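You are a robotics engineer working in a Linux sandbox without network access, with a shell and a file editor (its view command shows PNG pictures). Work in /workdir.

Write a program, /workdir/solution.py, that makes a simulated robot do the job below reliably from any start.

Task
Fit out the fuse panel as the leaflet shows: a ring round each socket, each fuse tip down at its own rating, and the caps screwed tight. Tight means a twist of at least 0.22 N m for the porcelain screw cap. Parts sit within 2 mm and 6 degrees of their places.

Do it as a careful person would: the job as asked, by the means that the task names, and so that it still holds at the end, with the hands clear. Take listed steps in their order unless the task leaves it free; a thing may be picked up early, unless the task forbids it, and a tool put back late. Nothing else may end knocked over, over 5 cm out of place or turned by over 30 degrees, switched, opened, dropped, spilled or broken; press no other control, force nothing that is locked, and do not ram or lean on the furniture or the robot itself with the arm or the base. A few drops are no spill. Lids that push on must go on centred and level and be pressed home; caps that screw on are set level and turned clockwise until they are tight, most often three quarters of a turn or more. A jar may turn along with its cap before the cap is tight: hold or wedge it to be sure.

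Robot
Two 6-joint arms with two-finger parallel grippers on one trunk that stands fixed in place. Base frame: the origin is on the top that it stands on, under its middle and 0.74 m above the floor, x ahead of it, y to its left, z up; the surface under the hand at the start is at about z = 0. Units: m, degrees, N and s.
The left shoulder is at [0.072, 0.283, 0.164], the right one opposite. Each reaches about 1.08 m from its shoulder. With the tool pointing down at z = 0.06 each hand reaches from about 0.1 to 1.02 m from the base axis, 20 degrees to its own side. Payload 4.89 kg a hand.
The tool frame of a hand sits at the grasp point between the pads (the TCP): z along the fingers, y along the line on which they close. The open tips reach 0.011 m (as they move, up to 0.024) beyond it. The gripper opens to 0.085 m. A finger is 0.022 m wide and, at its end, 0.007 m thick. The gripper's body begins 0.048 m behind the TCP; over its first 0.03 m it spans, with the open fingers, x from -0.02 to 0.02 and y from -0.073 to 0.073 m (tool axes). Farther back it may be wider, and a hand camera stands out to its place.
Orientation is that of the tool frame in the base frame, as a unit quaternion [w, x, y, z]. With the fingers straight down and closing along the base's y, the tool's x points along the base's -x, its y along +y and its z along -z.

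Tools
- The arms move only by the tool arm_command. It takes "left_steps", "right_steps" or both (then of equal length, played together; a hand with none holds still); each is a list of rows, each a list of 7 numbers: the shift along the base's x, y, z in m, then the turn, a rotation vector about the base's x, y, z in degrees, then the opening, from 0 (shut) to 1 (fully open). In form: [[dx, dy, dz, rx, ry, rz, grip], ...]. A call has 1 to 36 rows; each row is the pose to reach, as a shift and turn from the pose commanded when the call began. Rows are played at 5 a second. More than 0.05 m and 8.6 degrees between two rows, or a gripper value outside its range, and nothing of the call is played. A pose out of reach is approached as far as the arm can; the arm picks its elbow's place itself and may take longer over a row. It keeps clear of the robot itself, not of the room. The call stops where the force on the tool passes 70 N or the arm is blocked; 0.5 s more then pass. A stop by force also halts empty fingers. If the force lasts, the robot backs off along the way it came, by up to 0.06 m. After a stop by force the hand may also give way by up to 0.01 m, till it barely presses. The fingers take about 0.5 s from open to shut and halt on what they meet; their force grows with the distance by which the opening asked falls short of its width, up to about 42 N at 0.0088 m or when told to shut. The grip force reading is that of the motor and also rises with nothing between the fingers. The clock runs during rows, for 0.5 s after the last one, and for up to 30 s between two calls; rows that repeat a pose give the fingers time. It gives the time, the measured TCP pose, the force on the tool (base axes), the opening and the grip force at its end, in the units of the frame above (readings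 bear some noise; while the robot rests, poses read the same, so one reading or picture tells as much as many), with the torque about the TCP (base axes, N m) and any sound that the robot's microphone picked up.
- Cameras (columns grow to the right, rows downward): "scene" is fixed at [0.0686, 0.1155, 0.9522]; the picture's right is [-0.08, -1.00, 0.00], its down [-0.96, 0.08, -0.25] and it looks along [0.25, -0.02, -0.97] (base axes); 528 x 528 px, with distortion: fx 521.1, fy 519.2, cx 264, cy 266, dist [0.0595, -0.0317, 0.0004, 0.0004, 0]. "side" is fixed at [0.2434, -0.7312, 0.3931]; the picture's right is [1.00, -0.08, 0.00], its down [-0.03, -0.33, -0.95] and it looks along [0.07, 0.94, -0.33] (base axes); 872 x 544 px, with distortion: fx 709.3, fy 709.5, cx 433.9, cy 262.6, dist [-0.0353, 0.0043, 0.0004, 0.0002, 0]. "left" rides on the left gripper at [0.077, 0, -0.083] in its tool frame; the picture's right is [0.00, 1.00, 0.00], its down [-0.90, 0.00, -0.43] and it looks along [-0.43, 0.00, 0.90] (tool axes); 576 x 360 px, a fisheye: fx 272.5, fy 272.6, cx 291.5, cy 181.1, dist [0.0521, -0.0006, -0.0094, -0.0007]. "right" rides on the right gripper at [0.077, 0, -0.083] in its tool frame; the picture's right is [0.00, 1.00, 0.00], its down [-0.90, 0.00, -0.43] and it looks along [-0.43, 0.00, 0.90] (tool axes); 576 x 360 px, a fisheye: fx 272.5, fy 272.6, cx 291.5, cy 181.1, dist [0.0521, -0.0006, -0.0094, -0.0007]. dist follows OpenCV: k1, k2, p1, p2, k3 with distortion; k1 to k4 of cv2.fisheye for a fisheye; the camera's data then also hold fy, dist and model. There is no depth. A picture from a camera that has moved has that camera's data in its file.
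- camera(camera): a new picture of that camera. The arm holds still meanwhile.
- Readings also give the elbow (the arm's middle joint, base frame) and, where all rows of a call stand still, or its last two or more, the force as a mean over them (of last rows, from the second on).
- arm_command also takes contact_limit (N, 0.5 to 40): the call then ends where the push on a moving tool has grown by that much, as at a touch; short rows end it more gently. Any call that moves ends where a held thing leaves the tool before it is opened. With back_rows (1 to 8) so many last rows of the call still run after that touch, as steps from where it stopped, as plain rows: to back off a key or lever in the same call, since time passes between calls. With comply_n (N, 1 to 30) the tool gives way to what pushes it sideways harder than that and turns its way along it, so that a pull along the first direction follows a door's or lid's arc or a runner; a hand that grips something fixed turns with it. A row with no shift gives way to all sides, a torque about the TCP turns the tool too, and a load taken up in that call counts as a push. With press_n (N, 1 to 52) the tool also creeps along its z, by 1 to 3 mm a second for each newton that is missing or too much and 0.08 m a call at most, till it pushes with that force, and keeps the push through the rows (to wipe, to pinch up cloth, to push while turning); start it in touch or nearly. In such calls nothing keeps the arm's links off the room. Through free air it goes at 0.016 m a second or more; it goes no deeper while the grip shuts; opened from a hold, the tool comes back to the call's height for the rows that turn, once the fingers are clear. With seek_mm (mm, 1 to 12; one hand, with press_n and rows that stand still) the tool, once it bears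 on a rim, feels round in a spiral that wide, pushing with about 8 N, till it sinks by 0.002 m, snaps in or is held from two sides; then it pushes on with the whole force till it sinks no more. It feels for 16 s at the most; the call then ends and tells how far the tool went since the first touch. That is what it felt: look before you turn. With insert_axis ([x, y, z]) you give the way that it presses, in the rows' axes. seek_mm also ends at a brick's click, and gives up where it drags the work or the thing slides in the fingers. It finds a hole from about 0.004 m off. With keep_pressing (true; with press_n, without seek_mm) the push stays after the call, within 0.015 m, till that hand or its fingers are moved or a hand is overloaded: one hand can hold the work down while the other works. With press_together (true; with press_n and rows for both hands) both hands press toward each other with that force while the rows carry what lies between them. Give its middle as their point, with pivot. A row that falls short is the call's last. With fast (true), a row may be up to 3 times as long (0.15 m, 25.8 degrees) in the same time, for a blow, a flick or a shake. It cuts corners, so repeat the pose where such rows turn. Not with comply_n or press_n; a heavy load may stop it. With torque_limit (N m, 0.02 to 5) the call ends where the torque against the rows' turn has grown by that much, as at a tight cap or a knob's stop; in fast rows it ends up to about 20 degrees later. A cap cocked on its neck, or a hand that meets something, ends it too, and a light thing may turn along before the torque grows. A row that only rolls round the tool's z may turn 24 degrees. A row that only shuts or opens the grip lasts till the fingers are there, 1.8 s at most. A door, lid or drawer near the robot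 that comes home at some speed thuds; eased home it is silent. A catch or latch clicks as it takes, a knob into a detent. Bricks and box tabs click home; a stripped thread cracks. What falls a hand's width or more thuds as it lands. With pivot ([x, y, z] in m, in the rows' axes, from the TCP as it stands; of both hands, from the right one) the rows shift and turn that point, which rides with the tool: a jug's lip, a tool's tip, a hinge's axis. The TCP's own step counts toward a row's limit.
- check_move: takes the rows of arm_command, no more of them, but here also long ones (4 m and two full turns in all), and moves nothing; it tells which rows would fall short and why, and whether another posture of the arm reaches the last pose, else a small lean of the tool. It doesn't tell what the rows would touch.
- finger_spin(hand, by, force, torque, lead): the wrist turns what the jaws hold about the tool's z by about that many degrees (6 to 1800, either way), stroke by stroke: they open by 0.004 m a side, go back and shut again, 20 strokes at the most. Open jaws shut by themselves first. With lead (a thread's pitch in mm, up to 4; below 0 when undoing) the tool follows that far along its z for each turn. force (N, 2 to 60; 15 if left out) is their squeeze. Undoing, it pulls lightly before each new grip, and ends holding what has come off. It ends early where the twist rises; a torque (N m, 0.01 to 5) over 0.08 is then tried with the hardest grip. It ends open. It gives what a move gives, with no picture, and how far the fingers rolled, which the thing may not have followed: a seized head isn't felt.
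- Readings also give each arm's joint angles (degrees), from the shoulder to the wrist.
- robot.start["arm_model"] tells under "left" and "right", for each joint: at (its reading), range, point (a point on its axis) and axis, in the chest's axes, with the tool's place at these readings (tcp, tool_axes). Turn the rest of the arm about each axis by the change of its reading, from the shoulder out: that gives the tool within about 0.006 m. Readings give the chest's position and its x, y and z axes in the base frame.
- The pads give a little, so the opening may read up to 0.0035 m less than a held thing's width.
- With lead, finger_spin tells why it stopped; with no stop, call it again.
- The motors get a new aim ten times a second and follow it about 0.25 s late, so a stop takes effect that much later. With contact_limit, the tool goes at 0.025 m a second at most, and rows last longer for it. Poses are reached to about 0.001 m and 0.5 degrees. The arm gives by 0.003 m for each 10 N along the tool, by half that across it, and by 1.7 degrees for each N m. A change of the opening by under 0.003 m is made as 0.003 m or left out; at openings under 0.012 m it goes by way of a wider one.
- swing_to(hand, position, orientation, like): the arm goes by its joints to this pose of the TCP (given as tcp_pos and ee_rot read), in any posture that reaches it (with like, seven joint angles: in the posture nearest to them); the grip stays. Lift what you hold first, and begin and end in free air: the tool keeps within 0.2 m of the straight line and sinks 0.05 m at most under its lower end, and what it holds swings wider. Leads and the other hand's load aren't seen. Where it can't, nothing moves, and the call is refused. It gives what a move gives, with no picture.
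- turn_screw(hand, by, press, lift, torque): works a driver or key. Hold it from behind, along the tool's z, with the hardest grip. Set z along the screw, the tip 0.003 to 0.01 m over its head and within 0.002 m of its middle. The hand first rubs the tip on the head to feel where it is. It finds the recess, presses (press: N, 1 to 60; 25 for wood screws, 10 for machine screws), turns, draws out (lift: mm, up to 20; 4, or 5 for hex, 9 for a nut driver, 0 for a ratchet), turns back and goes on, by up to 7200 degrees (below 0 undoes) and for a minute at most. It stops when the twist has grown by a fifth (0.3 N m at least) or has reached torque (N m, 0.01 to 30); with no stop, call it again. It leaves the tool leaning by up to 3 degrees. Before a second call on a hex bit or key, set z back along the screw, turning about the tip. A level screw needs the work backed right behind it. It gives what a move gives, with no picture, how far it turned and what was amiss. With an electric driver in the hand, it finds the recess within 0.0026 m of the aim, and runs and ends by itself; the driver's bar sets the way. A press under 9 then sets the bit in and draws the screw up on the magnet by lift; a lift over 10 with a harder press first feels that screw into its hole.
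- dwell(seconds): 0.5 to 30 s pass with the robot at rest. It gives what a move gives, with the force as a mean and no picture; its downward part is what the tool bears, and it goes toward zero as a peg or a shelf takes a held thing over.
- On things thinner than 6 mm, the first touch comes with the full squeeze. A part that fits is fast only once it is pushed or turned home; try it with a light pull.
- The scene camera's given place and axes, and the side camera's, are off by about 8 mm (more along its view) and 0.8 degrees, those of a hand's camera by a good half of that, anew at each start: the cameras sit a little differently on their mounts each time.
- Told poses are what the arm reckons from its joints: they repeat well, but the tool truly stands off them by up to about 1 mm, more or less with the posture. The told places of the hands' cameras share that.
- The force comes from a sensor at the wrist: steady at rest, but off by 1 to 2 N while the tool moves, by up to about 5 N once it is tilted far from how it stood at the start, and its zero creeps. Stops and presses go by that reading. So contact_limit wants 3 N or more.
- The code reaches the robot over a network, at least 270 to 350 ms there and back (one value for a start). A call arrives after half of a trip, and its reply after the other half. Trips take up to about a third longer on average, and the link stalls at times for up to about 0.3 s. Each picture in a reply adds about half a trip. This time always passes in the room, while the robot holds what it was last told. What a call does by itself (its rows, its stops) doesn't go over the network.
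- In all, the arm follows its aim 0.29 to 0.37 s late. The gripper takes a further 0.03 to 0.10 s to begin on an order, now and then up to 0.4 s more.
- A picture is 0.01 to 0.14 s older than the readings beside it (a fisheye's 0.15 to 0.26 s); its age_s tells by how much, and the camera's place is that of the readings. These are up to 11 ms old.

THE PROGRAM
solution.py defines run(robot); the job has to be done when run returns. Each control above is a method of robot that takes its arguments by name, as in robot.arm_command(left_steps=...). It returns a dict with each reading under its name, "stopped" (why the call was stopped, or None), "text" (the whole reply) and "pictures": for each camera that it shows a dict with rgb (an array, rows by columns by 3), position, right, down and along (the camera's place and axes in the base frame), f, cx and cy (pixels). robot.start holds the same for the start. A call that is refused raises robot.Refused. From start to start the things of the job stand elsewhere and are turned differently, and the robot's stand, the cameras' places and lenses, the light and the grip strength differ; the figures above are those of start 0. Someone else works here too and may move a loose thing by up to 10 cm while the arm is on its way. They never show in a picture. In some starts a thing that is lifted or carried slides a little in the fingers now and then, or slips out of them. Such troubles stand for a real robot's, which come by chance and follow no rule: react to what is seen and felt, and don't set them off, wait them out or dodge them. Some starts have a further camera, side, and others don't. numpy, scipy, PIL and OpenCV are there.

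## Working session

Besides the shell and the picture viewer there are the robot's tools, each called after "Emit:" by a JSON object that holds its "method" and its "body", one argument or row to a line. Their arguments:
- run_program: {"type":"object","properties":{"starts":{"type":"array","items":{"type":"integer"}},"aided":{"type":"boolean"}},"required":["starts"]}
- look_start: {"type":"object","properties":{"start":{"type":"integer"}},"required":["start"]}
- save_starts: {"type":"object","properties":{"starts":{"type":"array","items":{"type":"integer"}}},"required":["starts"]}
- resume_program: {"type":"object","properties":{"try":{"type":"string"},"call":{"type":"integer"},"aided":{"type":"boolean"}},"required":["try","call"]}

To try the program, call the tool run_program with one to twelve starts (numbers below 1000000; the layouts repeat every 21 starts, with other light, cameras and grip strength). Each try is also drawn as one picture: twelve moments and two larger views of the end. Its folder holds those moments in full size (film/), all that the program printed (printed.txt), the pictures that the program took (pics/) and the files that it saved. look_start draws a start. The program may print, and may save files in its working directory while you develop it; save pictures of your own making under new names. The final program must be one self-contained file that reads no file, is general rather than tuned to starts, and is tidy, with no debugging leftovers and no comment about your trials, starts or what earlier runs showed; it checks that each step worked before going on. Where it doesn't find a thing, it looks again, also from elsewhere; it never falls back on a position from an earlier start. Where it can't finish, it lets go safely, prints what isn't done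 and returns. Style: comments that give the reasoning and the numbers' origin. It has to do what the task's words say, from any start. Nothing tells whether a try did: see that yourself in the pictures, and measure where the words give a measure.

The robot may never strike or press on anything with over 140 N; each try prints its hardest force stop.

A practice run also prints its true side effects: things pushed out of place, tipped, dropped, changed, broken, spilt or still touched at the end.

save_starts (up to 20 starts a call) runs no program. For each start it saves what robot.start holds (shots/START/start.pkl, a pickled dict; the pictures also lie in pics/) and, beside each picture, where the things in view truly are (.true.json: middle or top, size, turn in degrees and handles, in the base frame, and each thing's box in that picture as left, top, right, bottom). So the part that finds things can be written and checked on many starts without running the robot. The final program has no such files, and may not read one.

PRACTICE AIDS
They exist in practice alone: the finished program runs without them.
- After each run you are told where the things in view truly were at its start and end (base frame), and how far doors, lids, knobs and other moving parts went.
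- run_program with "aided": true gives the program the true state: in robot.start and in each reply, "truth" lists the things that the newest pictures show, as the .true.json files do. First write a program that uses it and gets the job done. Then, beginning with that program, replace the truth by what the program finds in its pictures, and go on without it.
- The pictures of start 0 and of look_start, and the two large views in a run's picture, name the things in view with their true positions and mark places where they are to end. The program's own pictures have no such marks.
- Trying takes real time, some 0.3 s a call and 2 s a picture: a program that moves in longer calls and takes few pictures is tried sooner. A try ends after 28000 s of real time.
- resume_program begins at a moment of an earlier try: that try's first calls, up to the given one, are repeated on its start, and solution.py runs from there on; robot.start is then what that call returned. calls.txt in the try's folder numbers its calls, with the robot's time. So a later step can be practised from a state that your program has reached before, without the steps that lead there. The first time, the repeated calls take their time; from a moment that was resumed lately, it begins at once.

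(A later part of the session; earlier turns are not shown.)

View /workdir/runs/003_start4/pics/000_side.png

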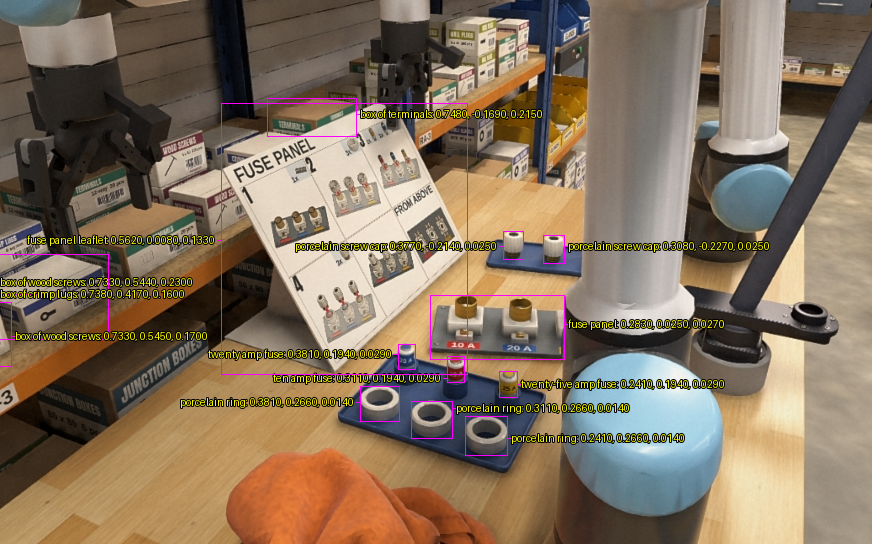

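```bash
cd /workdir; ls -R runs; python3 - <<'E'
import pickle, json, numpy as np, cv2
for s in range(40):
    d=pickle.load(open(f'shots/{s}/start.pkl','rb'))
    out=[]
    for c in ['scene','side','left','right']:
        p=d['pictures'].get(c)
        if p is None: out.append('none'); continue
        out.append(f"{c} {p['rgb'].shape[:2]} f{p['f']:.0f} {p.get('model')} "+(str(np.round(p['position'],2)) if c=='side' else ''))
    t=json.load(open(f'shots/{s}/pics/000_scene.true.json'))
    pan=[th for th in t['things'] if th['name']=='fuse panel']
    rings=[th['centre'][:2] for th in t['things'] if th['name']=='porcelain ring']
    print(s,' | '.join(out), pan[0]['centre'][:2],pan[0]['yaw'],rings[0])
print(set(th['name'] for s in range(40) for c in ['scene','side','left','right'] for th in json.load(open(f'shots/{s}/pics/000_{c}.true.json'))['things']))
E
```

```text
runs:
003_start4

runs/003_start4:
pics

runs/003_start4/pics:
000_left.json
000_left.png
000_right.json
000_right.png
000_scene.json
000_scene.png
000_side.json
000_side.png
0 scene (528, 528) f521 radial  | side (544, 872) f709 radial [ 0.24 -0.73  0.39] | left (360, 576) f272 fisheye  | right (360, 576) f272 fisheye  [0.285, -0.012] 132.0 [0.145, 0.229]
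1 scene (528, 528) f525 radial  | side (544, 872) f716 radial [ 0.28 -0.79  0.37] | left (360, 576) f272 fisheye  | right (360, 576) f272 fisheye  [0.267, 0.0] 32.0 [0.145, 0.273]
2 scene (528, 528) f504 radial  | side (544, 872) f716 radial [ 0.13 -0.82  0.35] | left (360, 576) f272 fisheye  | right (360, 576) f272 fisheye  [0.293, -0.026] -108.0 [0.148, 0.255]
3 scene (528, 528) f472 radial  | side (544, 872) f698 radial [0.1  0.83 0.35] | left (360, 576) f272 fisheye  | right (360, 576) f272 fisheye  [0.284, 0.045] 176.0 [0.185, 0.329]
4 scene (528, 528) f524 radial  | side (544, 872) f714 radial [0.02 0.87 0.55] | left (360, 576) f272 fisheye  | right (360, 576) f272 fisheye  [0.283, 0.025] -161.0 [0.241, 0.266]
5 scene (528, 528) f546 radial  | side (544, 872) f698 radial [0.27 0.86 0.43] | left (360, 576) f272 fisheye  | right (360, 576) f272 fisheye  [0.272, -0.028] -149.0 [0.172, 0.264]
6 scene (528, 528) f535 radial  | side (544, 872) f716 radial [ 0.45 -0.78  0.48] | left (360, 576) f272 fisheye  | right (360, 576) f272 fisheye  [0.28, -0.02] 35.0 [0.152, 0.24]
7 scene (528, 528) f516 radial  | side (544, 872) f655 radial [ 0.04 -0.68  0.53] | left (360, 576) f272 fisheye  | right (360, 576) f272 fisheye  [0.292, 0.041] -14.0 [0.145, 0.259]
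8 scene (528, 528) f425 radial  | side (544, 872) f696 radial [ 0.11 -0.72  0.52] | left (360, 576) f272 fisheye  | right (360, 576) f272 fisheye  [0.209, -0.006] 23.0 [0.253, 0.345]
9 scene (528, 528) f500 radial  | side (544, 872) f666 radial [0.22 0.88 0.46] | left (360, 576) f272 fisheye  | right (360, 576) f272 fisheye  [0.267, -0.06] 13.0 [0.257, 0.343]
10 scene (528, 528) f511 radial  | side (544, 872) f716 radial [0.03 0.86 0.42] | left (360, 576) f272 fisheye  | right (360, 576) f272 fisheye  [0.294, -0.026] 142.0 [0.153, 0.325]
11 scene (528, 528) f564 radial  | side (544, 872) f716 radial [ 0.09 -0.77  0.37] | left (360, 576) f272 fisheye  | right (360, 576) f272 fisheye  [0.273, -0.028] 30.0 [0.153, 0.224]
12 scene (528, 528) f533 radial  | side (544, 872) f716 radial [0.08 0.78 0.31] | left (360, 576) f272 fisheye  | right (360, 576) f272 fisheye  [0.265, 0.003] 3.0 [0.148, 0.246]
13 scene (528, 528) f581 radial  | side (544, 872) f716 radial [0.32 0.89 0.41] | left (360, 576) f272 fisheye  | right (360, 576) f272 fisheye  [0.294, -0.027] -1.0 [0.158, 0.234]
14 scene (528, 528) f519 radial  | side (544, 872) f716 radial [0.06 0.8  0.41] | left (360, 576) f272 fisheye  | right (360, 576) f272 fisheye  [0.277, -0.026] -93.0 [0.149, 0.236]
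15 scene (528, 528) f510 radial  | side (544, 872) f669 radial [0.08 0.72 0.49] | left (360, 576) f272 fisheye  | right (360, 576) f272 fisheye  [0.28, -0.069] 11.0 [0.145, 0.212]
16 scene (528, 528) f524 radial  | side (544, 872) f716 radial [ 0.53 -0.7   0.46] | left (360, 576) f272 fisheye  | right (360, 576) f272 fisheye  [0.28, 0.042] -168.0 [0.226, 0.33]
17 scene (528, 528) f246 radial  | side (544, 872) f678 radial [ 0.54 -0.66  0.51] | left (360, 576) f272 fisheye  | right (360, 576) f272 fisheye  [0.293, -0.014] -138.0 [0.159, 0.214]
18 scene (528, 528) f554 radial  | side (544, 872) f716 radial [ 0.4  -0.75  0.5 ] | left (360, 576) f272 fisheye  | right (360, 576) f272 fisheye  [0.293, -0.014] -115.0 [0.216, 0.34]
19 scene (528, 528) f648 radial  | side (544, 872) f716 radial [ 0.04 -0.66  0.49] | left (360, 576) f272 fisheye  | right (360, 576) f272 fisheye  [0.263, 0.026] 20.0 [0.172, 0.213]
20 scene (528, 528) f590 radial  | side (544, 872) f706 radial [ 0.54 -0.72  0.44] | left (360, 576) f272 fisheye  | right (360, 576) f272 fisheye  [0.278, -0.024] 42.0 [0.147, 0.319]
21 scene (528, 528) f529 radial  | side (544, 872) f682 radial [ 0.04 -0.73  0.52] | left (360, 576) f272 fisheye  | right (360, 576) f272 fisheye  [0.285, -0.012] 132.0 [0.145, 0.229]
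22 scene (528, 528) f646 radial  | side (544, 872) f716 radial [ 0.02 -0.69  0.47] | left (360, 576) f272 fisheye  | right (360, 576) f272 fisheye  [0.267, 0.0] 32.0 [0.145, 0.273]
23 scene (528, 528) f572 radial  | side (544, 872) f716 radial [ 0.09 -0.77  0.43] | left (360, 576) f272 fisheye  | right (360, 576) f272 fisheye  [0.293, -0.026] -108.0 [0.148, 0.255]
24 scene (528, 528) f544 radial  | side (544, 872) f716 radial [ 0.21 -0.72  0.33] | left (360, 576) f272 fisheye  | right (360, 576) f272 fisheye  [0.284, 0.045] 176.0 [0.185, 0.329]
25 scene (528, 528) f428 radial  | side (544, 872) f670 radial [ 0.06 -0.7   0.57] | left (360, 576) f272 fisheye  | right (360, 576) f272 fisheye  [0.283, 0.025] -161.0 [0.241, 0.266]
26 scene (528, 528) f246 radial  | side (544, 872) f716 radial [ 0.17 -0.78  0.44] | left (360, 576) f272 fisheye  | right (360, 576) f272 fisheye  [0.272, -0.028] -149.0 [0.172, 0.264]
27 scene (528, 528) f590 radial  | side (544, 872) f716 radial [0.08 0.79 0.48] | left (360, 576) f272 fisheye  | right (360, 576) f272 fisheye  [0.28, -0.02] 35.0 [0.152, 0.24]
28 scene (528, 528) f588 radial  | side (544, 872) f716 radial [0.32 0.82 0.51] | left (360, 576) f272 fisheye  | right (360, 576) f272 fisheye  [0.292, 0.041] -14.0 [0.145, 0.259]
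29 scene (528, 528) f478 radial  | side (544, 872) f716 radial [-0.   -0.72  0.53] | left (360, 576) f272 fisheye  | right (360, 576) f272 fisheye  [0.209, -0.006] 23.0 [0.253, 0.345]
30 scene (528, 528) f532 radial  | side (544, 872) f704 radial [-0.02 -0.65  0.45] | left (360, 576) f272 fisheye  | right (360, 576) f272 fisheye  [0.267, -0.06] 13.0 [0.257, 0.343]
31 scene (528, 528) f535 radial  | side (544, 872) f716 radial [ 0.06 -0.76  0.41] | left (360, 576) f272 fisheye  | right (360, 576) f272 fisheye  [0.294, -0.026] 142.0 [0.153, 0.325]
32 scene (528, 528) f558 radial  | side (544, 872) f711 radial [ 0.08 -0.73  0.36] | left (360, 576) f272 fisheye  | right (360, 576) f272 fisheye  [0.273, -0.028] 30.0 [0.153, 0.224]
33 scene (528, 528) f560 radial  | side (544, 872) f716 radial [ 0.02 -0.7   0.42] | left (360, 576) f272 fisheye  | right (360, 576) f272 fisheye  [0.265, 0.003] 3.0 [0.148, 0.246]
34 scene (528, 528) f586 radial  | side (544, 872) f716 radial [ 0.29 -1.13  0.47] | left (360, 576) f272 fisheye  | right (360, 576) f272 fisheye  [0.294, -0.027] -1.0 [0.158, 0.234]
35 scene (528, 528) f706 radial  | side (544, 872) f716 radial [ 0.05 -0.73  0.4 ] | left (360, 576) f272 fisheye  | right (360, 576) f272 fisheye  [0.277, -0.026] -93.0 [0.149, 0.236]
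36 scene (528, 528) f496 radial  | side (544, 872) f716 radial [-0.13 -0.98  0.65] | left (360, 576) f272 fisheye  | right (360, 576) f272 fisheye  [0.28, -0.069] 11.0 [0.145, 0.212]
37 scene (528, 528) f558 radial  | side (544, 872) f692 radial [ 0.08 -0.66  0.41] | left (360, 576) f272 fisheye  | right (360, 576) f272 fisheye  [0.28, 0.042] -168.0 [0.226, 0.33]
38 scene (528, 528) f514 radial  | side (544, 872) f716 radial [-0.03 -0.73  0.48] | left (360, 576) f272 fisheye  | right (360, 576) f272 fisheye  [0.293, -0.014] -138.0 [0.159, 0.214]
39 scene (528, 528) f542 radial  | side (544, 872) f598 radial [0.1  0.8  0.47] | left (360, 576) f272 fisheye  | right (360, 576) f272 fisheye  [0.293, -0.014] -115.0 [0.216, 0.34]
{'box of terminals', 'porcelain ring', 'twenty-five amp fuse', 'box of crimp lugs', 'twenty amp fuse', 'fuse panel leaflet', 'porcelain screw cap', 'fuse panel', 'box of wood screws', 'ten amp fuse'}
```

```bash
cd /workdir; cat > dev/lib0.py <<'E'
import numpy as np, pickle, time, os
from scipy.spatial.transform import Rotation as Rot
DOWN=np.diag([-1.,1.,-1.])
def Rq(q): return Rot.from_quat([q[1],q[2],q[3],q[0]]).as_matrix()
def toolR(yaw,pitch=0): return Rot.from_euler('z',yaw,degrees=True).as_matrix()@Rot.from_euler('y',pitch,degrees=True).as_matrix()@DOWN
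class B:
    def __init__(s,robot):
        s.r=robot; s.last=robot.start; s.grip={h:min(1,robot.start[h+'_finger_gap']/0.085) for h in('left','right')}; s.log=[]
    def pose(s,h): return np.array(s.last[h+'_tcp_pos']),Rq(s.last[h+'_ee_rot'])
    def rows(s,h,p,R,g=None,step=0.045,turn=8):
        p0,R0=s.pose(h); d=np.array(p)-p0; rv=Rot.from_matrix(R@R0.T).as_rotvec(degrees=True)
        n=int(max(1,np.ceil(np.linalg.norm(d)/step),np.ceil(np.linalg.norm(rv)/turn)))
        g=s.grip[h] if g is None else g
        return [[*map(float,d*k/n),*map(float,rv*k/n),float(g)] for k in range(1,n+1)]
    def cmd(s,h,rows,**kw):
        t=time.time()
        s.last=s.r.arm_command(**{h+'_steps':rows},**kw); s.grip[h]=rows[-1][6]
        s.dt=time.time()-t
        return s.last
    def move(s,h,p,R,g=None,step=0.045,**kw):
        r=s.cmd(h,s.rows(h,p,R,g,step),**kw)
        q,Q=s.pose(h)
        print(h,'->',np.round(p,4),'err',np.round((q-p)*1000,1),np.round(Rot.from_matrix(Q@R.T).as_rotvec(degrees=True),2),'F',r[h+'_ft_force'],'M',r[h+'_moment'],'gap',r[h+'_finger_gap'],r[h+'_finger_force'],r['stopped'],list(r.get('pictures',{})),'t',r['time'],round(s.dt,1))
        return r
    def shot(s,c,tag=''):
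        r=s.r.camera(camera=c); s.log.append((tag,c,r,dict(s.last,pictures=None))); return r
    def save(s,name='log.pkl'):
        pickle.dump(s.log,open(name,'wb'))
E
cat dev/lib0.py - > solution.py <<'E'
def run(robot):
    b=B(robot)
    print(os.getcwd(), [a for a in dir(robot) if not a.startswith('_')])
    p,R=b.pose('right')
    b.move('right',p+[0,0,0.05],R)
    print({k:v for k,v in b.last.items() if k not in('pictures','truth')})
    r=b.shot('right'); print({k:v for k,v in r.items() if k not in('pictures','truth')}); print(r.get('truth'))
    b.move('right',[0.35,-0.25,0.25],toolR(0))
    b.move('left',[0.36,0.23,0.25],toolR(0)); b.shot('left','tray25')
    b.move('left',[0.33,0.23,0.12],toolR(0)); b.shot('left','tray12')
    b.move('left',[0.311,0.194,0.08],toolR(0)); b.shot('left','fuse')
    b.move('left',[0.311,0.266,0.06],toolR(0)); b.shot('left','ring')
    for tgt in ([0.145,0.229,0.012],[0.145,0.27,0.012],[0.147,0.319,0.012],[0.185,0.329,0.012],[0.241,0.266,0.012]):
        for h in ('left','right'):
            for yaw in (0,90,-90,179):
                rows=b.rows(h,[tgt[0],tgt[1],0.15],toolR(yaw),step=9,turn=999)+b.rows(h,tgt,toolR(yaw),step=9,turn=999)
                r=robot.check_move(**{h+'_steps':rows})
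                print(tgt,h,yaw,r['text'])
    print({k:v for k,v in r.items()})
    b.move('left',[0.35,0.3,0.25],toolR(0))
    b.move('right',[0.306,-0.223,0.08],toolR(0)); b.shot('right','cap')
    b.move('right',[0.306,-0.223,0.15],toolR(0))
    for yaw in (0,42,132,-48):
        b.move('right',[0.285,-0.012,0.15],toolR(yaw)); b.shot('right','panel15')
        b.move('right',[0.285,-0.012,0.09],toolR(yaw)); b.shot('right','panel9')
        b.move('right',[0.285,-0.012,0.15],toolR(yaw))
        if yaw==132: b.move('right',[0.285,-0.012,0.15],toolR(42))
    b.save()
E
```

```text
(no output)
```

Emit:
{"method": "run_program", "body": {
  "starts": [0],
  "aided": true
}}

```text
start 0: the program ran to its end; ended at 64 s after 76 calls; force stops 0; side effects: none; picture: runs/004_start0/film.png
truly, at the start (base frame, m): fuse panel middle [0.285, -0.012, 0.027], turned 132.0 degrees; porcelain ring middle [0.145, 0.229, 0.01], turned 35.0 degrees; ten amp fuse middle [0.311, 0.194, 0.029], turned -90.0 degrees; porcelain ring middle [0.311, 0.266, 0.014], turned -90.0 degrees; twenty amp fuse middle [0.381, 0.194, 0.029], turned -90.0 degrees; porcelain ring middle [0.381, 0.266, 0.014], turned -90.0 degrees; twenty-five amp fuse middle [0.241, 0.194, 0.029], turned -90.0 degrees; porcelain screw cap middle [0.236, -0.218, 0.025], turned 85.0 degrees; porcelain screw cap middle [0.306, -0.223, 0.025], turned 85.0 degrees; porcelain screw cap middle [0.376, -0.229, 0.025], turned 85.0 degrees; fuse panel leaflet middle [0.557, -0.009, 0.133], turned -92.0 degrees; box of crimp lugs middle [0.738, -0.015, 0.2], turned -91.0 degrees; box of crimp lugs middle [0.738, -0.016, 0.16], turned -90.0 degrees; box of terminals middle [0.748, -0.169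, 0.215], turned -90.0 degrees; box of terminals middle [0.748, -0.167, 0.165], turned -91.0 degrees; box of wood screws middle [0.733, 0.126, 0.17], turned -91.0 degrees
truly, at the end (base frame, m): fuse panel middle [0.285, -0.012, 0.027], turned 132.0 degrees; porcelain ring middle [0.145, 0.229, 0.01], turned 35.0 degrees; ten amp fuse middle [0.311, 0.193, 0.029], turned -90.0 degrees; porcelain ring middle [0.311, 0.266, 0.014], turned -90.0 degrees; twenty amp fuse middle [0.381, 0.194, 0.029], turned -90.0 degrees; porcelain ring middle [0.381, 0.266, 0.014], turned -90.0 degrees; twenty-five amp fuse middle [0.241, 0.194, 0.029], turned -90.0 degrees; porcelain screw cap middle [0.236, -0.218, 0.025], turned 85.0 degrees; porcelain screw cap middle [0.306, -0.223, 0.025], turned 85.0 degrees; porcelain screw cap middle [0.376, -0.229, 0.025], turned 85.0 degrees; fuse cap tray middle [0.306, -0.223, 0.006], turned -95.0 degrees; fuse tray middle [0.311, 0.23, 0.014], turned -90.0 degrees; fuse panel leaflet middle [0.557, -0.009, 0.133], turned -92.0 degrees; orange work t-shirt middle [0.273, 0.519, 0.04], its own corners (two of the hem, then the upper outer ends) [[0.151, 0.522, 0.002], [0.282, 0.531, 0.002], [0.175, 0.406, 0.009], [0.188, 0.583, 0.001]], the middle of its top edge [0.388, 0.493, 0.005], 14% lying open; box of terminals middle [0.748, 0.265, 0.165], turned -89.0 degrees; box of crimp lugs middle [0.738, 0.417, 0.16], turned -91.0 degrees
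19, 0.24]}, {'name': 'box of terminals', 'centre': [0.748, -0.167, 0.165], 'size': [0.13, 0.1, 0.05], 'yaw': -91.0, 'tilt': 0, 'foot_top_z': [0.14, 0.19]}], 'pictures': {}}
left -> [0.35 0.3  0.25] err [ 0.5  0.3 -0.4] [-0.11 -0.11  0.  ] F [0.1, -0.1, 0.0] M [0.02, 0.02, 0.0] gap 0.0853 0.0 None [] t 29.4 1.9
right -> [ 0.306 -0.223  0.08 ] err [-0.7 -0.3  1.1] [-0.11  0.    0.11] F [0.2, -0.2, 0.4] M [0.03, 0.03, 0.01] gap 0.0853 0.1 None [] t 31.2 1.7
right -> [ 0.306 -0.223  0.15 ] err [-0.1  0.5 -0.4] [ 0.34  0.11 -0.23] F [0.8, -0.4, -0.2] M [0.05, 0.12, -0.01] gap 0.0853 0.0 None [] t 33.2 1.2
right -> [ 0.285 -0.012  0.15 ] err [-0.2 -0.3 -0.2] [-0.34  0.11 -0.34] F [0.3, -0.2, 0.0] M [0.03, 0.03, 0.02] gap 0.0853 0.1 None [] t 35.2 2.0
right -> [ 0.285 -0.012  0.09 ] err [0.5 0.  0.2] [ 0.23 -0.23  0.23] F [-0.2, -0.1, 0.3] M [0.02, -0.02, 0.02] gap 0.0853 0.1 None [] t 37.1 1.7
right -> [ 0.285 -0.012  0.15 ] err [0.1 0.  0.2] [-0.11  0.23  0.23] F [0.1, 0.0, -0.1] M [0.0, 0.03, 0.0] gap 0.0853 0.0 None [] t 39.1 1.3
right -> [ 0.285 -0.012  0.15 ] err [0.2 0.  0.1] [-0.04  0.11 -0.16] F [-0.3, -0.1, 0.0] M [0.01, -0.06, 0.0] gap 0.0853 0.2 None [] t 41.4 1.5
right -> [ 0.285 -0.012  0.09 ] err [-0.3  0.4  0. ] [ 0.19 -0.17  0.2 ] F [0.3, -0.1, 0.1] M [0.01, 0.04, 0.02] gap 0.0853 0.1 None [] t 43.3 1.2
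right -> [ 0.285 -0.012  0.15 ] err [-0.6 -0.7 -0.4] [ 0.11  0.04 -0.31] F [0.0, 0.2, 0.5] M [-0.03, 0.02, 0.0] gap 0.0853 0.1 None [] t 45.2 1.1
right -> [ 0.285 -0.012  0.15 ] err [0.9 0.  0.4] [-0.1   0.05  0.35] F [0.5, 0.2, 0.2] M [-0.04, 0.07, 0.0] gap 0.0853 0.0 None [] t 48.6 2.4
right -> [ 0.285 -0.012  0.09 ] err [-0.5  0.1  0. ] [ 0.07 -0.41 -0.01] F [0.0, -0.2, 0.0] M [0.03, 0.0, 0.02] gap 0.0853 0.0 None [] t 50.6 1.1
right -> [ 0.285 -0.012  0.15 ] err [-0.3  0.1 -0.2] [ 0.2   0.16 -0.05] F [0.4, 0.1, 0.0] M [-0.02, 0.06, 0.0] gap 0.0853 0.1 None [] t 52.5 1.0
right -> [ 0.285 -0.012  0.15 ] err [ 0.3 -0.1 -0.6] [ 0.15 -0.07  0.09] F [0.1, -0.1, 0.1] M [0.01, 0.01, 0.01] gap 0.0853 0.0 None [] t 55.9 2.2
right -> [ 0.285 -0.012  0.15 ] err [0.4 0.1 1. ] [ 0.15  0.06 -0.31] F [0.2, 0.0, 0.0] M [-0.01, 0.03, 0.01] gap 0.0853 0.0 None [] t 59.3 2.5
right -> [ 0.285 -0.012  0.09 ] err [-0.6  0.3 -0.1] [ 0.15  0.06 -0.16] F [0.6, -0.1, 0.3] M [0.03, 0.08, 0.01] gap 0.0853 0.2 None [] t 61.3 1.6
right -> [ 0.285 -0.012  0.15 ] err [ 0.2  0.1 -0.5] [-0.1   0.05  0.2 ] F [0.2, -0.1, -0.1] M [0.0, 0.03, 0.0] gap 0.0853 0.1 None [] t 63.4 1.2
```

```bash
cd /workdir; ls runs/004_start0 runs/004_start0/*/ | head -70; cut -c1-420 runs/004_start0/printed.txt | grep -v "^\[{'name" | head -75
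```

```text
runs/004_start0:
calls.txt
film
film.png
log.pkl
pics
printed.txt
solution.py

runs/004_start0/film/:
00_0s.png
01_6s.png
02_12s.png
03_17s.png
04_23s.png
05_29s.png
06_35s.png
07_41s.png
08_49s.png
09_56s.png
10_61s.png
11_64s.png

runs/004_start0/pics/:
000_left.json
000_left.png
000_right.json
000_right.png
000_scene.json
000_scene.png
000_side.json
000_side.png
002_right.json
002_right.png
006_left.json
006_left.png
008_left.json
008_left.png
010_left.json
010_left.png
013_left.json
013_left.png
059_right.json
059_right.png
063_right.json
063_right.png
065_right.json
065_right.png
069_right.json
069_right.png
071_right.json
071_right.png
075_right.json
075_right.png
077_right.json
077_right.png
082_right.json
082_right.png
085_right.json
085_right.png
/workdir/runs/004_start0 ['Refused', 'start']
right -> [ 0.5571 -0.0687  0.3131] err [-0.1 -0.2 -0.2] [0. 0. 0.] F [0.2, 0.0, -0.4] M [0.0, 0.04, 0.0] gap 0.0853 0.0 None [] t 1.3 1.0
{'stopped': None, 'text': "time: 1.3\nleft_tcp_pos: [0.4599, 0.3214, 0.294]\nleft_ee_rot: [0.0, 0.0, 1.0, 0.0]\nleft_ft_force: [0.0, -0.3, 0.1]\nleft_moment: [0.04, -0.01, 0.0]\nleft_finger_gap: 0.0853\nleft_finger_force: 0.0\nleft_joint angles: [-5.2, -13.7, 0.0, 109.7, 96.0, 90.0, -5.2]\nleft_elbow: [-0.0392, 0.404, 0.577]\nright_tcp_pos: [0.557, -0.0689, 0.3129]\nright_ee_rot: [0.001, -0.001, 1.0, 0.0]\nright_ft_f
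{'stopped': None, 'text': 'taken', 'taken': ''}
right -> [ 0.35 -0.25  0.25] err [ 0.4  0.  -1. ] [ 0.23 -0.23  0.11] F [0.9, -0.1, 0.0] M [0.01, 0.15, 0.01] gap 0.0853 0.0 None [] t 4.2 2.0
left -> [0.36 0.23 0.25] err [-0.4  0.3 -0.6] [ 0.11 -0.11  0.  ] F [0.2, 0.0, 0.6] M [0.01, 0.04, 0.01] gap 0.0853 0.0 None [] t 6.0 1.1
left -> [0.33 0.23 0.12] err [ 0.4 -0.4  0.4] [0.   0.11 0.  ] F [0.2, 0.2, 0.3] M [-0.04, 0.02, 0.01] gap 0.0853 0.1 None [] t 8.2 1.0
left -> [0.311 0.194 0.08 ] err [0.3 0.  0.5] [0.11 0.   0.  ] F [-0.1, 0.6, 0.6] M [-0.1, -0.02, 0.01] gap 0.0853 0.1 None [] t 10.2 0.9
left -> [0.311 0.266 0.06 ] err [-0.6 -0.3 -0.4] [-0.23  0.    0.  ] F [-0.6, -0.3, 0.7] M [0.05, -0.09, 0.0] gap 0.0853 0.1 None [] t 12.2 1.0
[0.145, 0.229, 0.012] left 0 left hand would fall short: row 2 (row 2: the arm would meet the robot's body; short by 0.102 m and 0.0 degrees; another posture of the arm reaches the last pose)
[0.145, 0.229, 0.012] left 90 left hand would fall short: row 2 (row 2: the arm would meet the robot's body; short by 0.116 m and 0.0 degrees; another posture of the arm reaches the last pose)
[0.145, 0.229, 0.012] left -90 left hand would fall short: row 2 (row 2: the arm would meet the robot's body; short by 0.055 m and 0.0 degrees; another posture of the arm reaches the last pose)
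[0.145, 0.229, 0.012] left 179 left hand would fall short: row 1, 2 (row 1: joint 6 at its end (1 is at the shoulder); short by 0.026 m and 24.0 degrees; another posture of the arm reaches the last pose)
[0.145, 0.229, 0.012] right 0 right hand would fall short: row 1, 2 (row 1: the arm would meet the other arm; short by 0.033 m and 0.0 degrees; no clear posture reaches the last pose from here; it does with the tool turned by [21.0, 21.0, 0.0] degrees about the base axes)
[0.145, 0.229, 0.012] right 90 right hand would fall short: row 1, 2 (row 1: the arm would meet the other arm; short by 0.042 m and 7.0 degrees; no clear posture reaches the last pose from here; it does with the tool turned by [11.0, 11.0, 0.0] degrees about the base axes)
[0.145, 0.229, 0.012] right -90 right hand would fall short: row 1, 2 (row 1: the arm would meet the other arm; short by 0.078 m and 13.0 degrees; no clear posture reaches the last pose from here; it does with the tool turned by [11.0, 11.0, 0.0] degrees about the base axes)
[0.145, 0.229, 0.012] right 179 right hand would fall short: row 1, 2 (row 1: the arm would meet the other arm; short by 0.031 m and 11.0 degrees; no clear posture reaches the last pose from here; it does with the tool turned by [11.0, 10.0, 0.0] degrees about the base axes)
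[0.145, 0.27, 0.012] left 0 left hand would fall short: row 1, 2 (row 1: the arm would meet the robot's body; short by 0.078 m and 0.0 degrees; no clear posture reaches the last pose from here; it does with the tool turned by [11.0, -11.0, 0.0] degrees about the base axes)
[0.145, 0.27, 0.012] left 90 left hand would fall short: row 1, 2 (row 1: the arm would meet the robot's body; short by 0.066 m and 32.0 degrees; no clear posture reaches the last pose from here; it does with the tool turned by [11.0, -11.0, 0.0] degrees about the base axes)
[0.145, 0.27, 0.012] left -90 left hand would fall short: row 1, 2 (row 1: the arm would meet the robot's body; short by 0.059 m and 28.0 degrees; no clear posture reaches the last pose from here; it does with the tool turned by [11.0, -11.0, 0.0] degrees about the base axes)
[0.145, 0.27, 0.012] left 179 left hand would fall short: row 1, 2 (row 1: joint 6 at its end (1 is at the shoulder); short by 0.011 m and 10.0 degrees; no clear posture reaches the last pose from here; it does with the tool turned by [15.0, 0.0, 0.0] degrees about the base axes)
[0.145, 0.27, 0.012] right 0 right hand would fall short: row 1, 2 (row 1: the arm would meet the other arm; short by 0.078 m and 0.0 degrees; no clear posture reaches the last pose from here)
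[0.145, 0.27, 0.012] right 90 right hand would fall short: row 1, 2 (row 1: the arm would meet the other arm; short by 0.095 m and 14.0 degrees; no clear posture reaches the last pose from here)
[0.145, 0.27, 0.012] right -90 right hand would fall short: row 1, 2 (row 1: the arm would meet the other arm; short by 0.132 m and 21.0 degrees; no clear posture reaches the last pose from here)
[0.145, 0.27, 0.012] right 179 right hand would fall short: row 1, 2 (row 1: the arm would meet the other arm; short by 0.079 m and 25.0 degrees; no clear posture reaches the last pose from here; it does with the tool turned by [22.0, 21.0, 0.0] degrees about the base axes)
[0.147, 0.319, 0.012] left 0 left hand would fall short: row 1, 2 (row 1: the arm would meet the robot's body; short by 0.108 m and 0.0 degrees; no clear posture reaches the last pose from here)
[0.147, 0.319, 0.012] left 90 left hand would fall short: row 1, 2 (row 1: the arm would meet the robot's body; short by 0.079 m and 37.0 degrees; no clear posture reaches the last pose from here; it does with the tool turned by [21.0, 21.0, 0.0] degrees about the base axes)
[0.147, 0.319, 0.012] left -90 left hand would fall short: row 1, 2 (row 1: the arm would meet the robot's body; short by 0.086 m and 40.0 degrees; no clear posture reaches the last pose from here; it does with the tool turned by [21.0, 21.0, 0.0] degrees about the base axes)
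[0.147, 0.319, 0.012] left 179 left hand would fall short: row 1, 2 (row 1: the arm would meet the robot's body; short by 0.097 m and 90.0 degrees; no clear posture reaches the last pose from here; it does with the tool turned by [22.0, 21.0, 0.0] degrees about the base axes)
[0.147, 0.319, 0.012] right 0 right hand would fall short: row 1, 2 (row 1: the arm would meet the other arm; short by 0.146 m and 0.0 degrees; no clear posture reaches the last pose from here)
[0.147, 0.319, 0.012] right 90 right hand would fall short: row 1, 2 (row 1: the arm would meet the other arm; short by 0.153 m and 23.0 degrees; no clear posture reaches the last pose from here)
[0.147, 0.319, 0.012] right -90 right hand would fall short: row 1, 2 (row 1: the arm would meet the other arm; short by 0.184 m and 27.0 degrees; no clear posture reaches the last pose from here)
[0.147, 0.319, 0.012] right 179 right hand would fall short: row 1, 2 (row 1: the arm would meet the other arm; short by 0.134 m and 39.0 degrees; no clear posture reaches the last pose from here)
[0.185, 0.329, 0.012] left 0 left hand would fall short: row 1, 2 (row 1: the arm would meet the robot's body; short by 0.076 m and 0.0 degrees; no clear posture reaches the last pose from here; it does with the tool turned by [21.0, 21.0, 0.0] degrees about the base axes)
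[0.185, 0.329, 0.012] left 90 left hand would fall short: row 1, 2 (row 1: the arm would meet the robot's body; short by 0.054 m and 29.0 degrees; no clear posture reaches the last pose from here; it does with the tool turned by [0.0, 30.0, 0.0] degrees about the base axes)
[0.185, 0.329, 0.012] left -90 left hand would fall short: row 1, 2 (row 1: the arm would meet the robot's body; short by 0.064 m and 35.0 degrees; no clear posture reaches the last pose from here; it does with the tool turned by [0.0, 30.0, 0.0] degrees about the base axes)
[0.185, 0.329, 0.012] left 179 left hand would fall short: row 1, 2 (row 1: the arm would meet the robot's body; short by 0.07 m and 75.0 degrees; no clear posture reaches the last pose from here; it does with the tool turned by [15.0, 0.0, 0.0] degrees about the base axes)
[0.185, 0.329, 0.012] right 0 right hand would fall short: row 1, 2 (row 1: the arm would meet the other arm; short by 0.157 m and 0.0 degrees; no clear posture reaches the last pose from here)
[0.185, 0.329, 0.012] right 90 right hand would fall short: row 1, 2 (row 1: the arm would meet the other arm; short by 0.161 m and 24.0 degrees; no clear posture reaches the last pose from here; it does with the tool turned by [30.0, 0.0, 0.0] degrees about the base axes)
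[0.185, 0.329, 0.012] right -90 right hand would fall short: row 1, 2 (row 1: the arm would meet the other arm; short by 0.195 m and 29.0 degrees; no clear posture reaches the last pose from here; it does with the tool turned by [30.0, 0.0, 0.0] degrees about the base axes)
[0.185, 0.329, 0.012] right 179 right hand would fall short: row 1, 2 (row 1: the arm would meet the other arm; short by 0.154 m and 45.0 degrees; no clear posture reaches the last pose from here; it does with the tool turned by [30.0, -1.0, 0.0] degrees about the base axes)
[0.241, 0.266, 0.012] left 0 left hand would fall short: row 2 (row 2: the arm would meet the robot's body; short by 0.029 m and 0.0 degrees; no clear posture reaches the last pose from here; it does with the tool turned by [-11.0, 11.0, 0.0] degrees about the base axes)
[0.241, 0.266, 0.012] left 90 left hand would fall short: row 2 (row 2: the arm would meet the robot's body; short by 0.029 m and 0.0 degrees; no clear posture reaches the last pose from here; it does with the tool turned by [0.0, -15.0, 0.0] degrees about the base axes)
[0.241, 0.266, 0.012] left -90 left hand would fall short: row 2 (row 2: the arm would meet the robot's body; short by 0.03 m and 0.0 degrees; no clear posture reaches the last pose from here; it does with the tool turned by [0.0, 15.0, 0.0] degrees about the base axes)
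[0.241, 0.266, 0.012] left 179 left hand would fall short: row 1, 2 (row 1: joint 6 at its end (1 is at the shoulder); short by 0.006 m and 9.0 degrees; no clear posture reaches the last pose from here; it does with the tool turned by [15.0, 0.0, 0.0] degrees about the base axes)
[0.241, 0.266, 0.012] right 0 right hand would fall short: row 1, 2 (row 1: the arm would meet the other arm; short by 0.093 m and 0.0 degrees; no clear posture reaches the last pose from here; it does with the tool turned by [15.0, 0.0, 0.0] degrees about the base axes)
[0.241, 0.266, 0.012] right 90 right hand would fall short: row 1, 2 (row 1: the arm would meet the other arm; short by 0.093 m and 15.0 degrees; no clear posture reaches the last pose from here; it does with the tool turned by [15.0, 0.0, 0.0] degrees about the base axes)
[0.241, 0.266, 0.012] right -90 right hand would fall short: row 1, 2 (row 1: the arm would meet the other arm; short by 0.128 m and 21.0 degrees; no clear posture reaches the last pose from here; it does with the tool turned by [15.0, 0.0, 0.0] degrees about the base axes)
[0.241, 0.266, 0.012] right 179 right hand would fall short: row 1, 2 (row 1: the arm would meet the other arm; short by 0.103 m and 35.0 degrees; no clear posture reaches the last pose from here; it does with the tool turned by [15.0, 0.0, 0.0] degrees about the base axes)
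{'stopped': None, 'text': 'right hand would fall short: row 1, 2 (row 1: the arm would meet the other arm; short by 0.103 m and 35.0 degrees; no clear posture reaches the last pose from here; it does with the tool turned by [15.0, 0.0, 0.0] degrees about the base axes)', 'right hand would fall short': 'row 1, 2 (row 1: the arm would meet the other arm; short by 0.103 m and 35.0 degrees; no clear posture reaches the l
left -> [0.35 0.3  0.25] err [ 0.5  0.3 -0.4] [-0.11 -0.11  0.  ] F [0.1, -0.1, 0.0] M [0.02, 0.02, 0.0] gap 0.0853 0.0 None [] t 29.4 1.9
right -> [ 0.306 -0.223  0.08 ] err [-0.7 -0.3  1.1] [-0.11  0.    0.11] F [0.2, -0.2, 0.4] M [0.03, 0.03, 0.01] gap 0.0853 0.1 None [] t 31.2 1.7
right -> [ 0.306 -0.223  0.15 ] err [-0.1  0.5 -0.4] [ 0.34  0.11 -0.23] F [0.8, -0.4, -0.2] M [0.05, 0.12, -0.01] gap 0.0853 0.0 None [] t 33.2 1.2
right -> [ 0.285 -0.012  0.15 ] err [-0.2 -0.3 -0.2] [-0.34  0.11 -0.34] F [0.3, -0.2, 0.0] M [0.03, 0.03, 0.02] gap 0.0853 0.1 None [] t 35.2 2.0
right -> [ 0.285 -0.012  0.09 ] err [0.5 0.  0.2] [ 0.23 -0.23  0.23] F [-0.2, -0.1, 0.3] M [0.02, -0.02, 0.02] gap 0.0853 0.1 None [] t 37.1 1.7
right -> [ 0.285 -0.012  0.15 ] err [0.1 0.  0.2] [-0.11  0.23  0.23] F [0.1, 0.0, -0.1] M [0.0, 0.03, 0.0] gap 0.0853 0.0 None [] t 39.1 1.3
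right -> [ 0.285 -0.012  0.15 ] err [0.2 0.  0.1] [-0.04  0.11 -0.16] F [-0.3, -0.1, 0.0] M [0.01, -0.06, 0.0] gap 0.0853 0.2 None [] t 41.4 1.5
right -> [ 0.285 -0.012  0.09 ] err [-0.3  0.4  0. ] [ 0.19 -0.17  0.2 ] F [0.3, -0.1, 0.1] M [0.01, 0.04, 0.02] gap 0.0853 0.1 None [] t 43.3 1.2
right -> [ 0.285 -0.012  0.15 ] err [-0.6 -0.7 -0.4] [ 0.11  0.04 -0.31] F [0.0, 0.2, 0.5] M [-0.03, 0.02, 0.0] gap 0.0853 0.1 None [] t 45.2 1.1
right -> [ 0.285 -0.012  0.15 ] err [0.9 0.  0.4] [-0.1   0.05  0.35] F [0.5, 0.2, 0.2] M [-0.04, 0.07, 0.0] gap 0.0853 0.0 None [] t 48.6 2.4
right -> [ 0.285 -0.012  0.09 ] err [-0.5  0.1  0. ] [ 0.07 -0.41 -0.01] F [0.0, -0.2, 0.0] M [0.03, 0.0, 0.02] gap 0.0853 0.0 None [] t 50.6 1.1
right -> [ 0.285 -0.012  0.15 ] err [-0.3  0.1 -0.2] [ 0.2   0.16 -0.05] F [0.4, 0.1, 0.0] M [-0.02, 0.06, 0.0] gap 0.0853 0.1 None [] t 52.5 1.0
right -> [ 0.285 -0.012  0.15 ] err [ 0.3 -0.1 -0.6] [ 0.15 -0.07  0.09] F [0.1, -0.1, 0.1] M [0.01, 0.01, 0.01] gap 0.0853 0.0 None [] t 55.9 2.2
right -> [ 0.285 -0.012  0.15 ] err [0.4 0.1 1. ] [ 0.15  0.06 -0.31] F [0.2, 0.0, 0.0] M [-0.01, 0.03, 0.01] gap 0.0853 0.0 None [] t 59.3 2.5
right -> [ 0.285 -0.012  0.09 ] err [-0.6  0.3 -0.1] [ 0.15  0.06 -0.16] F [0.6, -0.1, 0.3] M [0.03, 0.08, 0.01] gap 0.0853 0.2 None [] t 61.3 1.6
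right -> [ 0.285 -0.012  0.15 ] err [ 0.2  0.1 -0.5] [-0.1   0.05  0.2 ] F [0.2, -0.1, -0.1] M [0.0, 0.03, 0.0] gap 0.0853 0.1 None [] t 63.4 1.2
```

```bash
cd /workdir; python3 - <<'E'
import cv2, numpy as np
d='runs/004_start0/pics/'
n=['006_left','008_left','010_left','013_left','059_right','063_right','069_right','071_right','075_right']
ims=[cv2.imread(d+k+'.png') for k in n]
cv2.imwrite('view/a.png',np.vstack([np.hstack(ims[i:i+3]) for i in (0,3,6)]))
E
cat runs/004_start0/pics/071_right.json
```

```text
{"position": [0.2262, -0.0636, 0.1727], "right": [-0.6704, 0.7419, -0.0005], "down": [0.6685, 0.6043, 0.4336], "along": [0.322, 0.2904, -0.9011], "f": 272.5, "cx": 291.5, "cy": 181.1, "fy": 272.6, "dist": [0.0521, -0.0006, -0.0094, -0.0007], "model": "fisheye", "age_s": 0.196}
```

View /workdir/view/a.png

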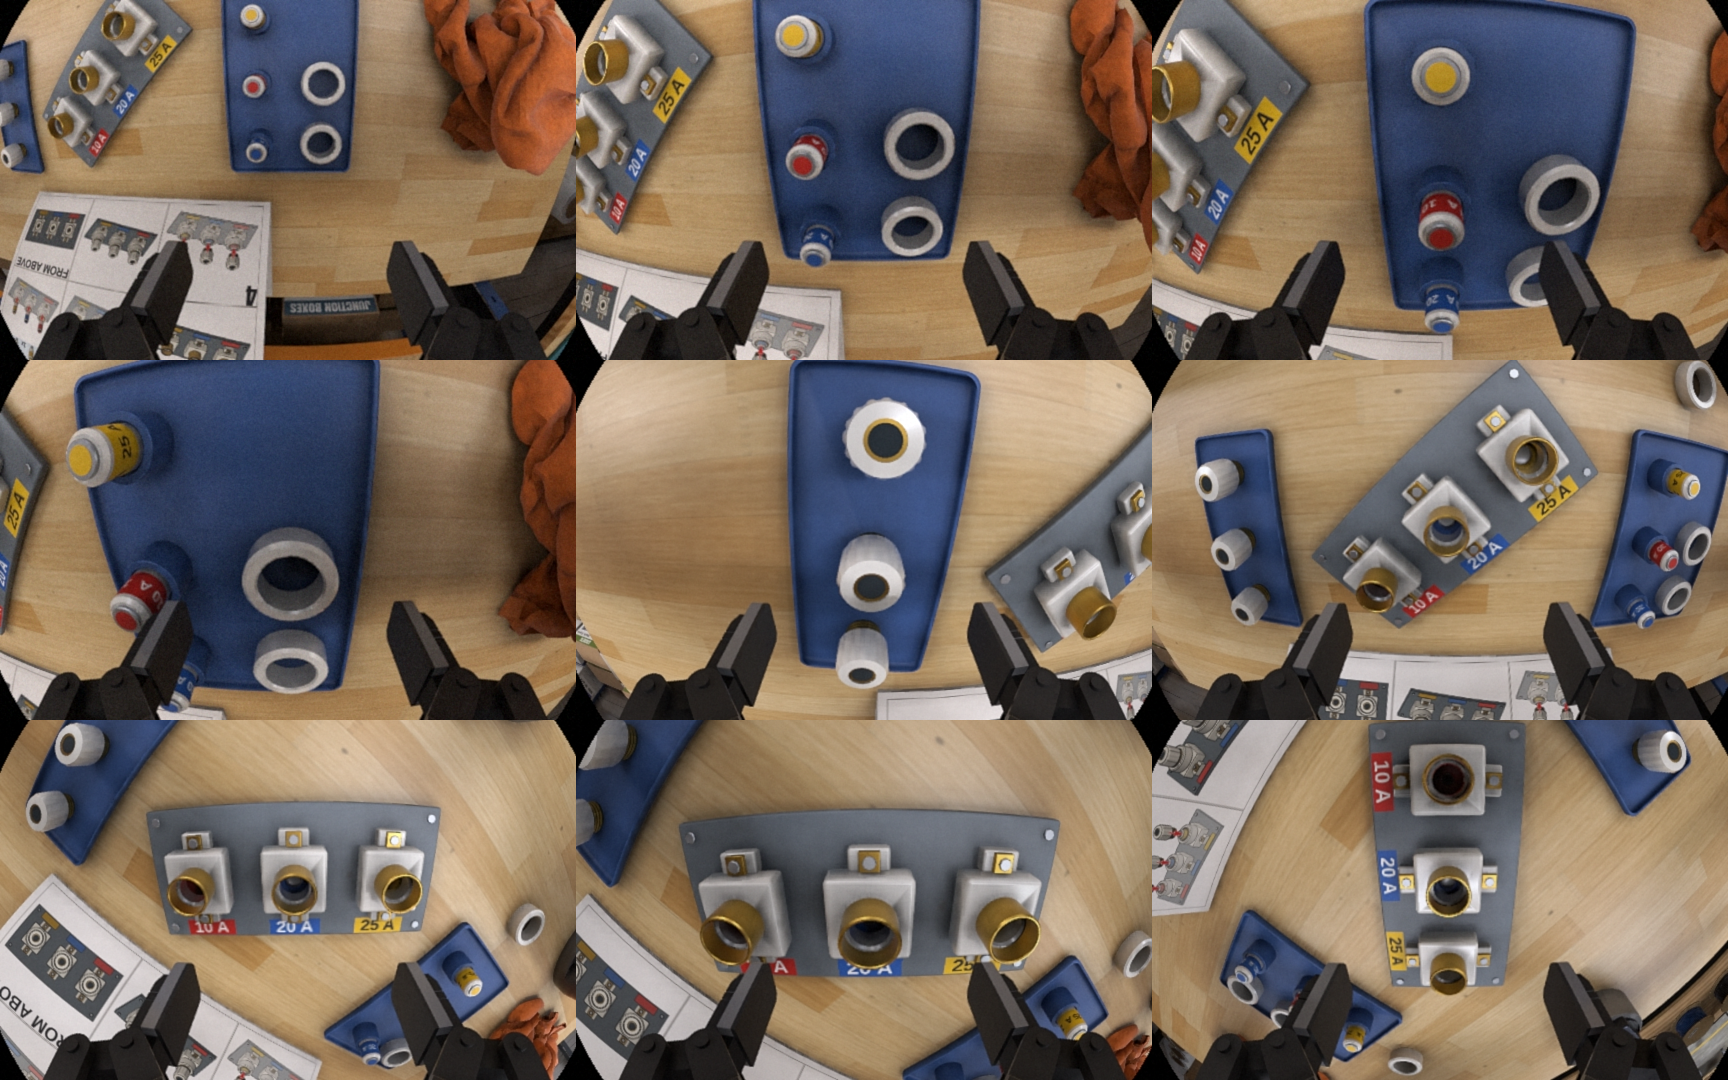

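```bash
cd /workdir; python3 - <<'E'
import cv2, numpy as np
d='runs/004_start0/pics/'
def crop(n,x,y,r=65):
    a=cv2.imread(d+n+'.png'); a=cv2.copyMakeBorder(a,100,100,100,100,0)
    return cv2.resize(a[y+100-r:y+100+r,x+100-r:x+100+r],(400,400),interpolation=cv2.INTER_CUBIC)
ims=[crop('010_left',290,78,45),crop('010_left',290,215,45),crop('013_left',115,92),crop('013_left',290,215),
crop('059_right',308,80),crop('059_right',296,212),crop('071_right',294,200),crop('077_right',300,75)]
cv2.imwrite('view/a.png',np.vstack([np.hstack(ims[i:i+4]) for i in (0,4)]))
E
```

```text
(no output)
```

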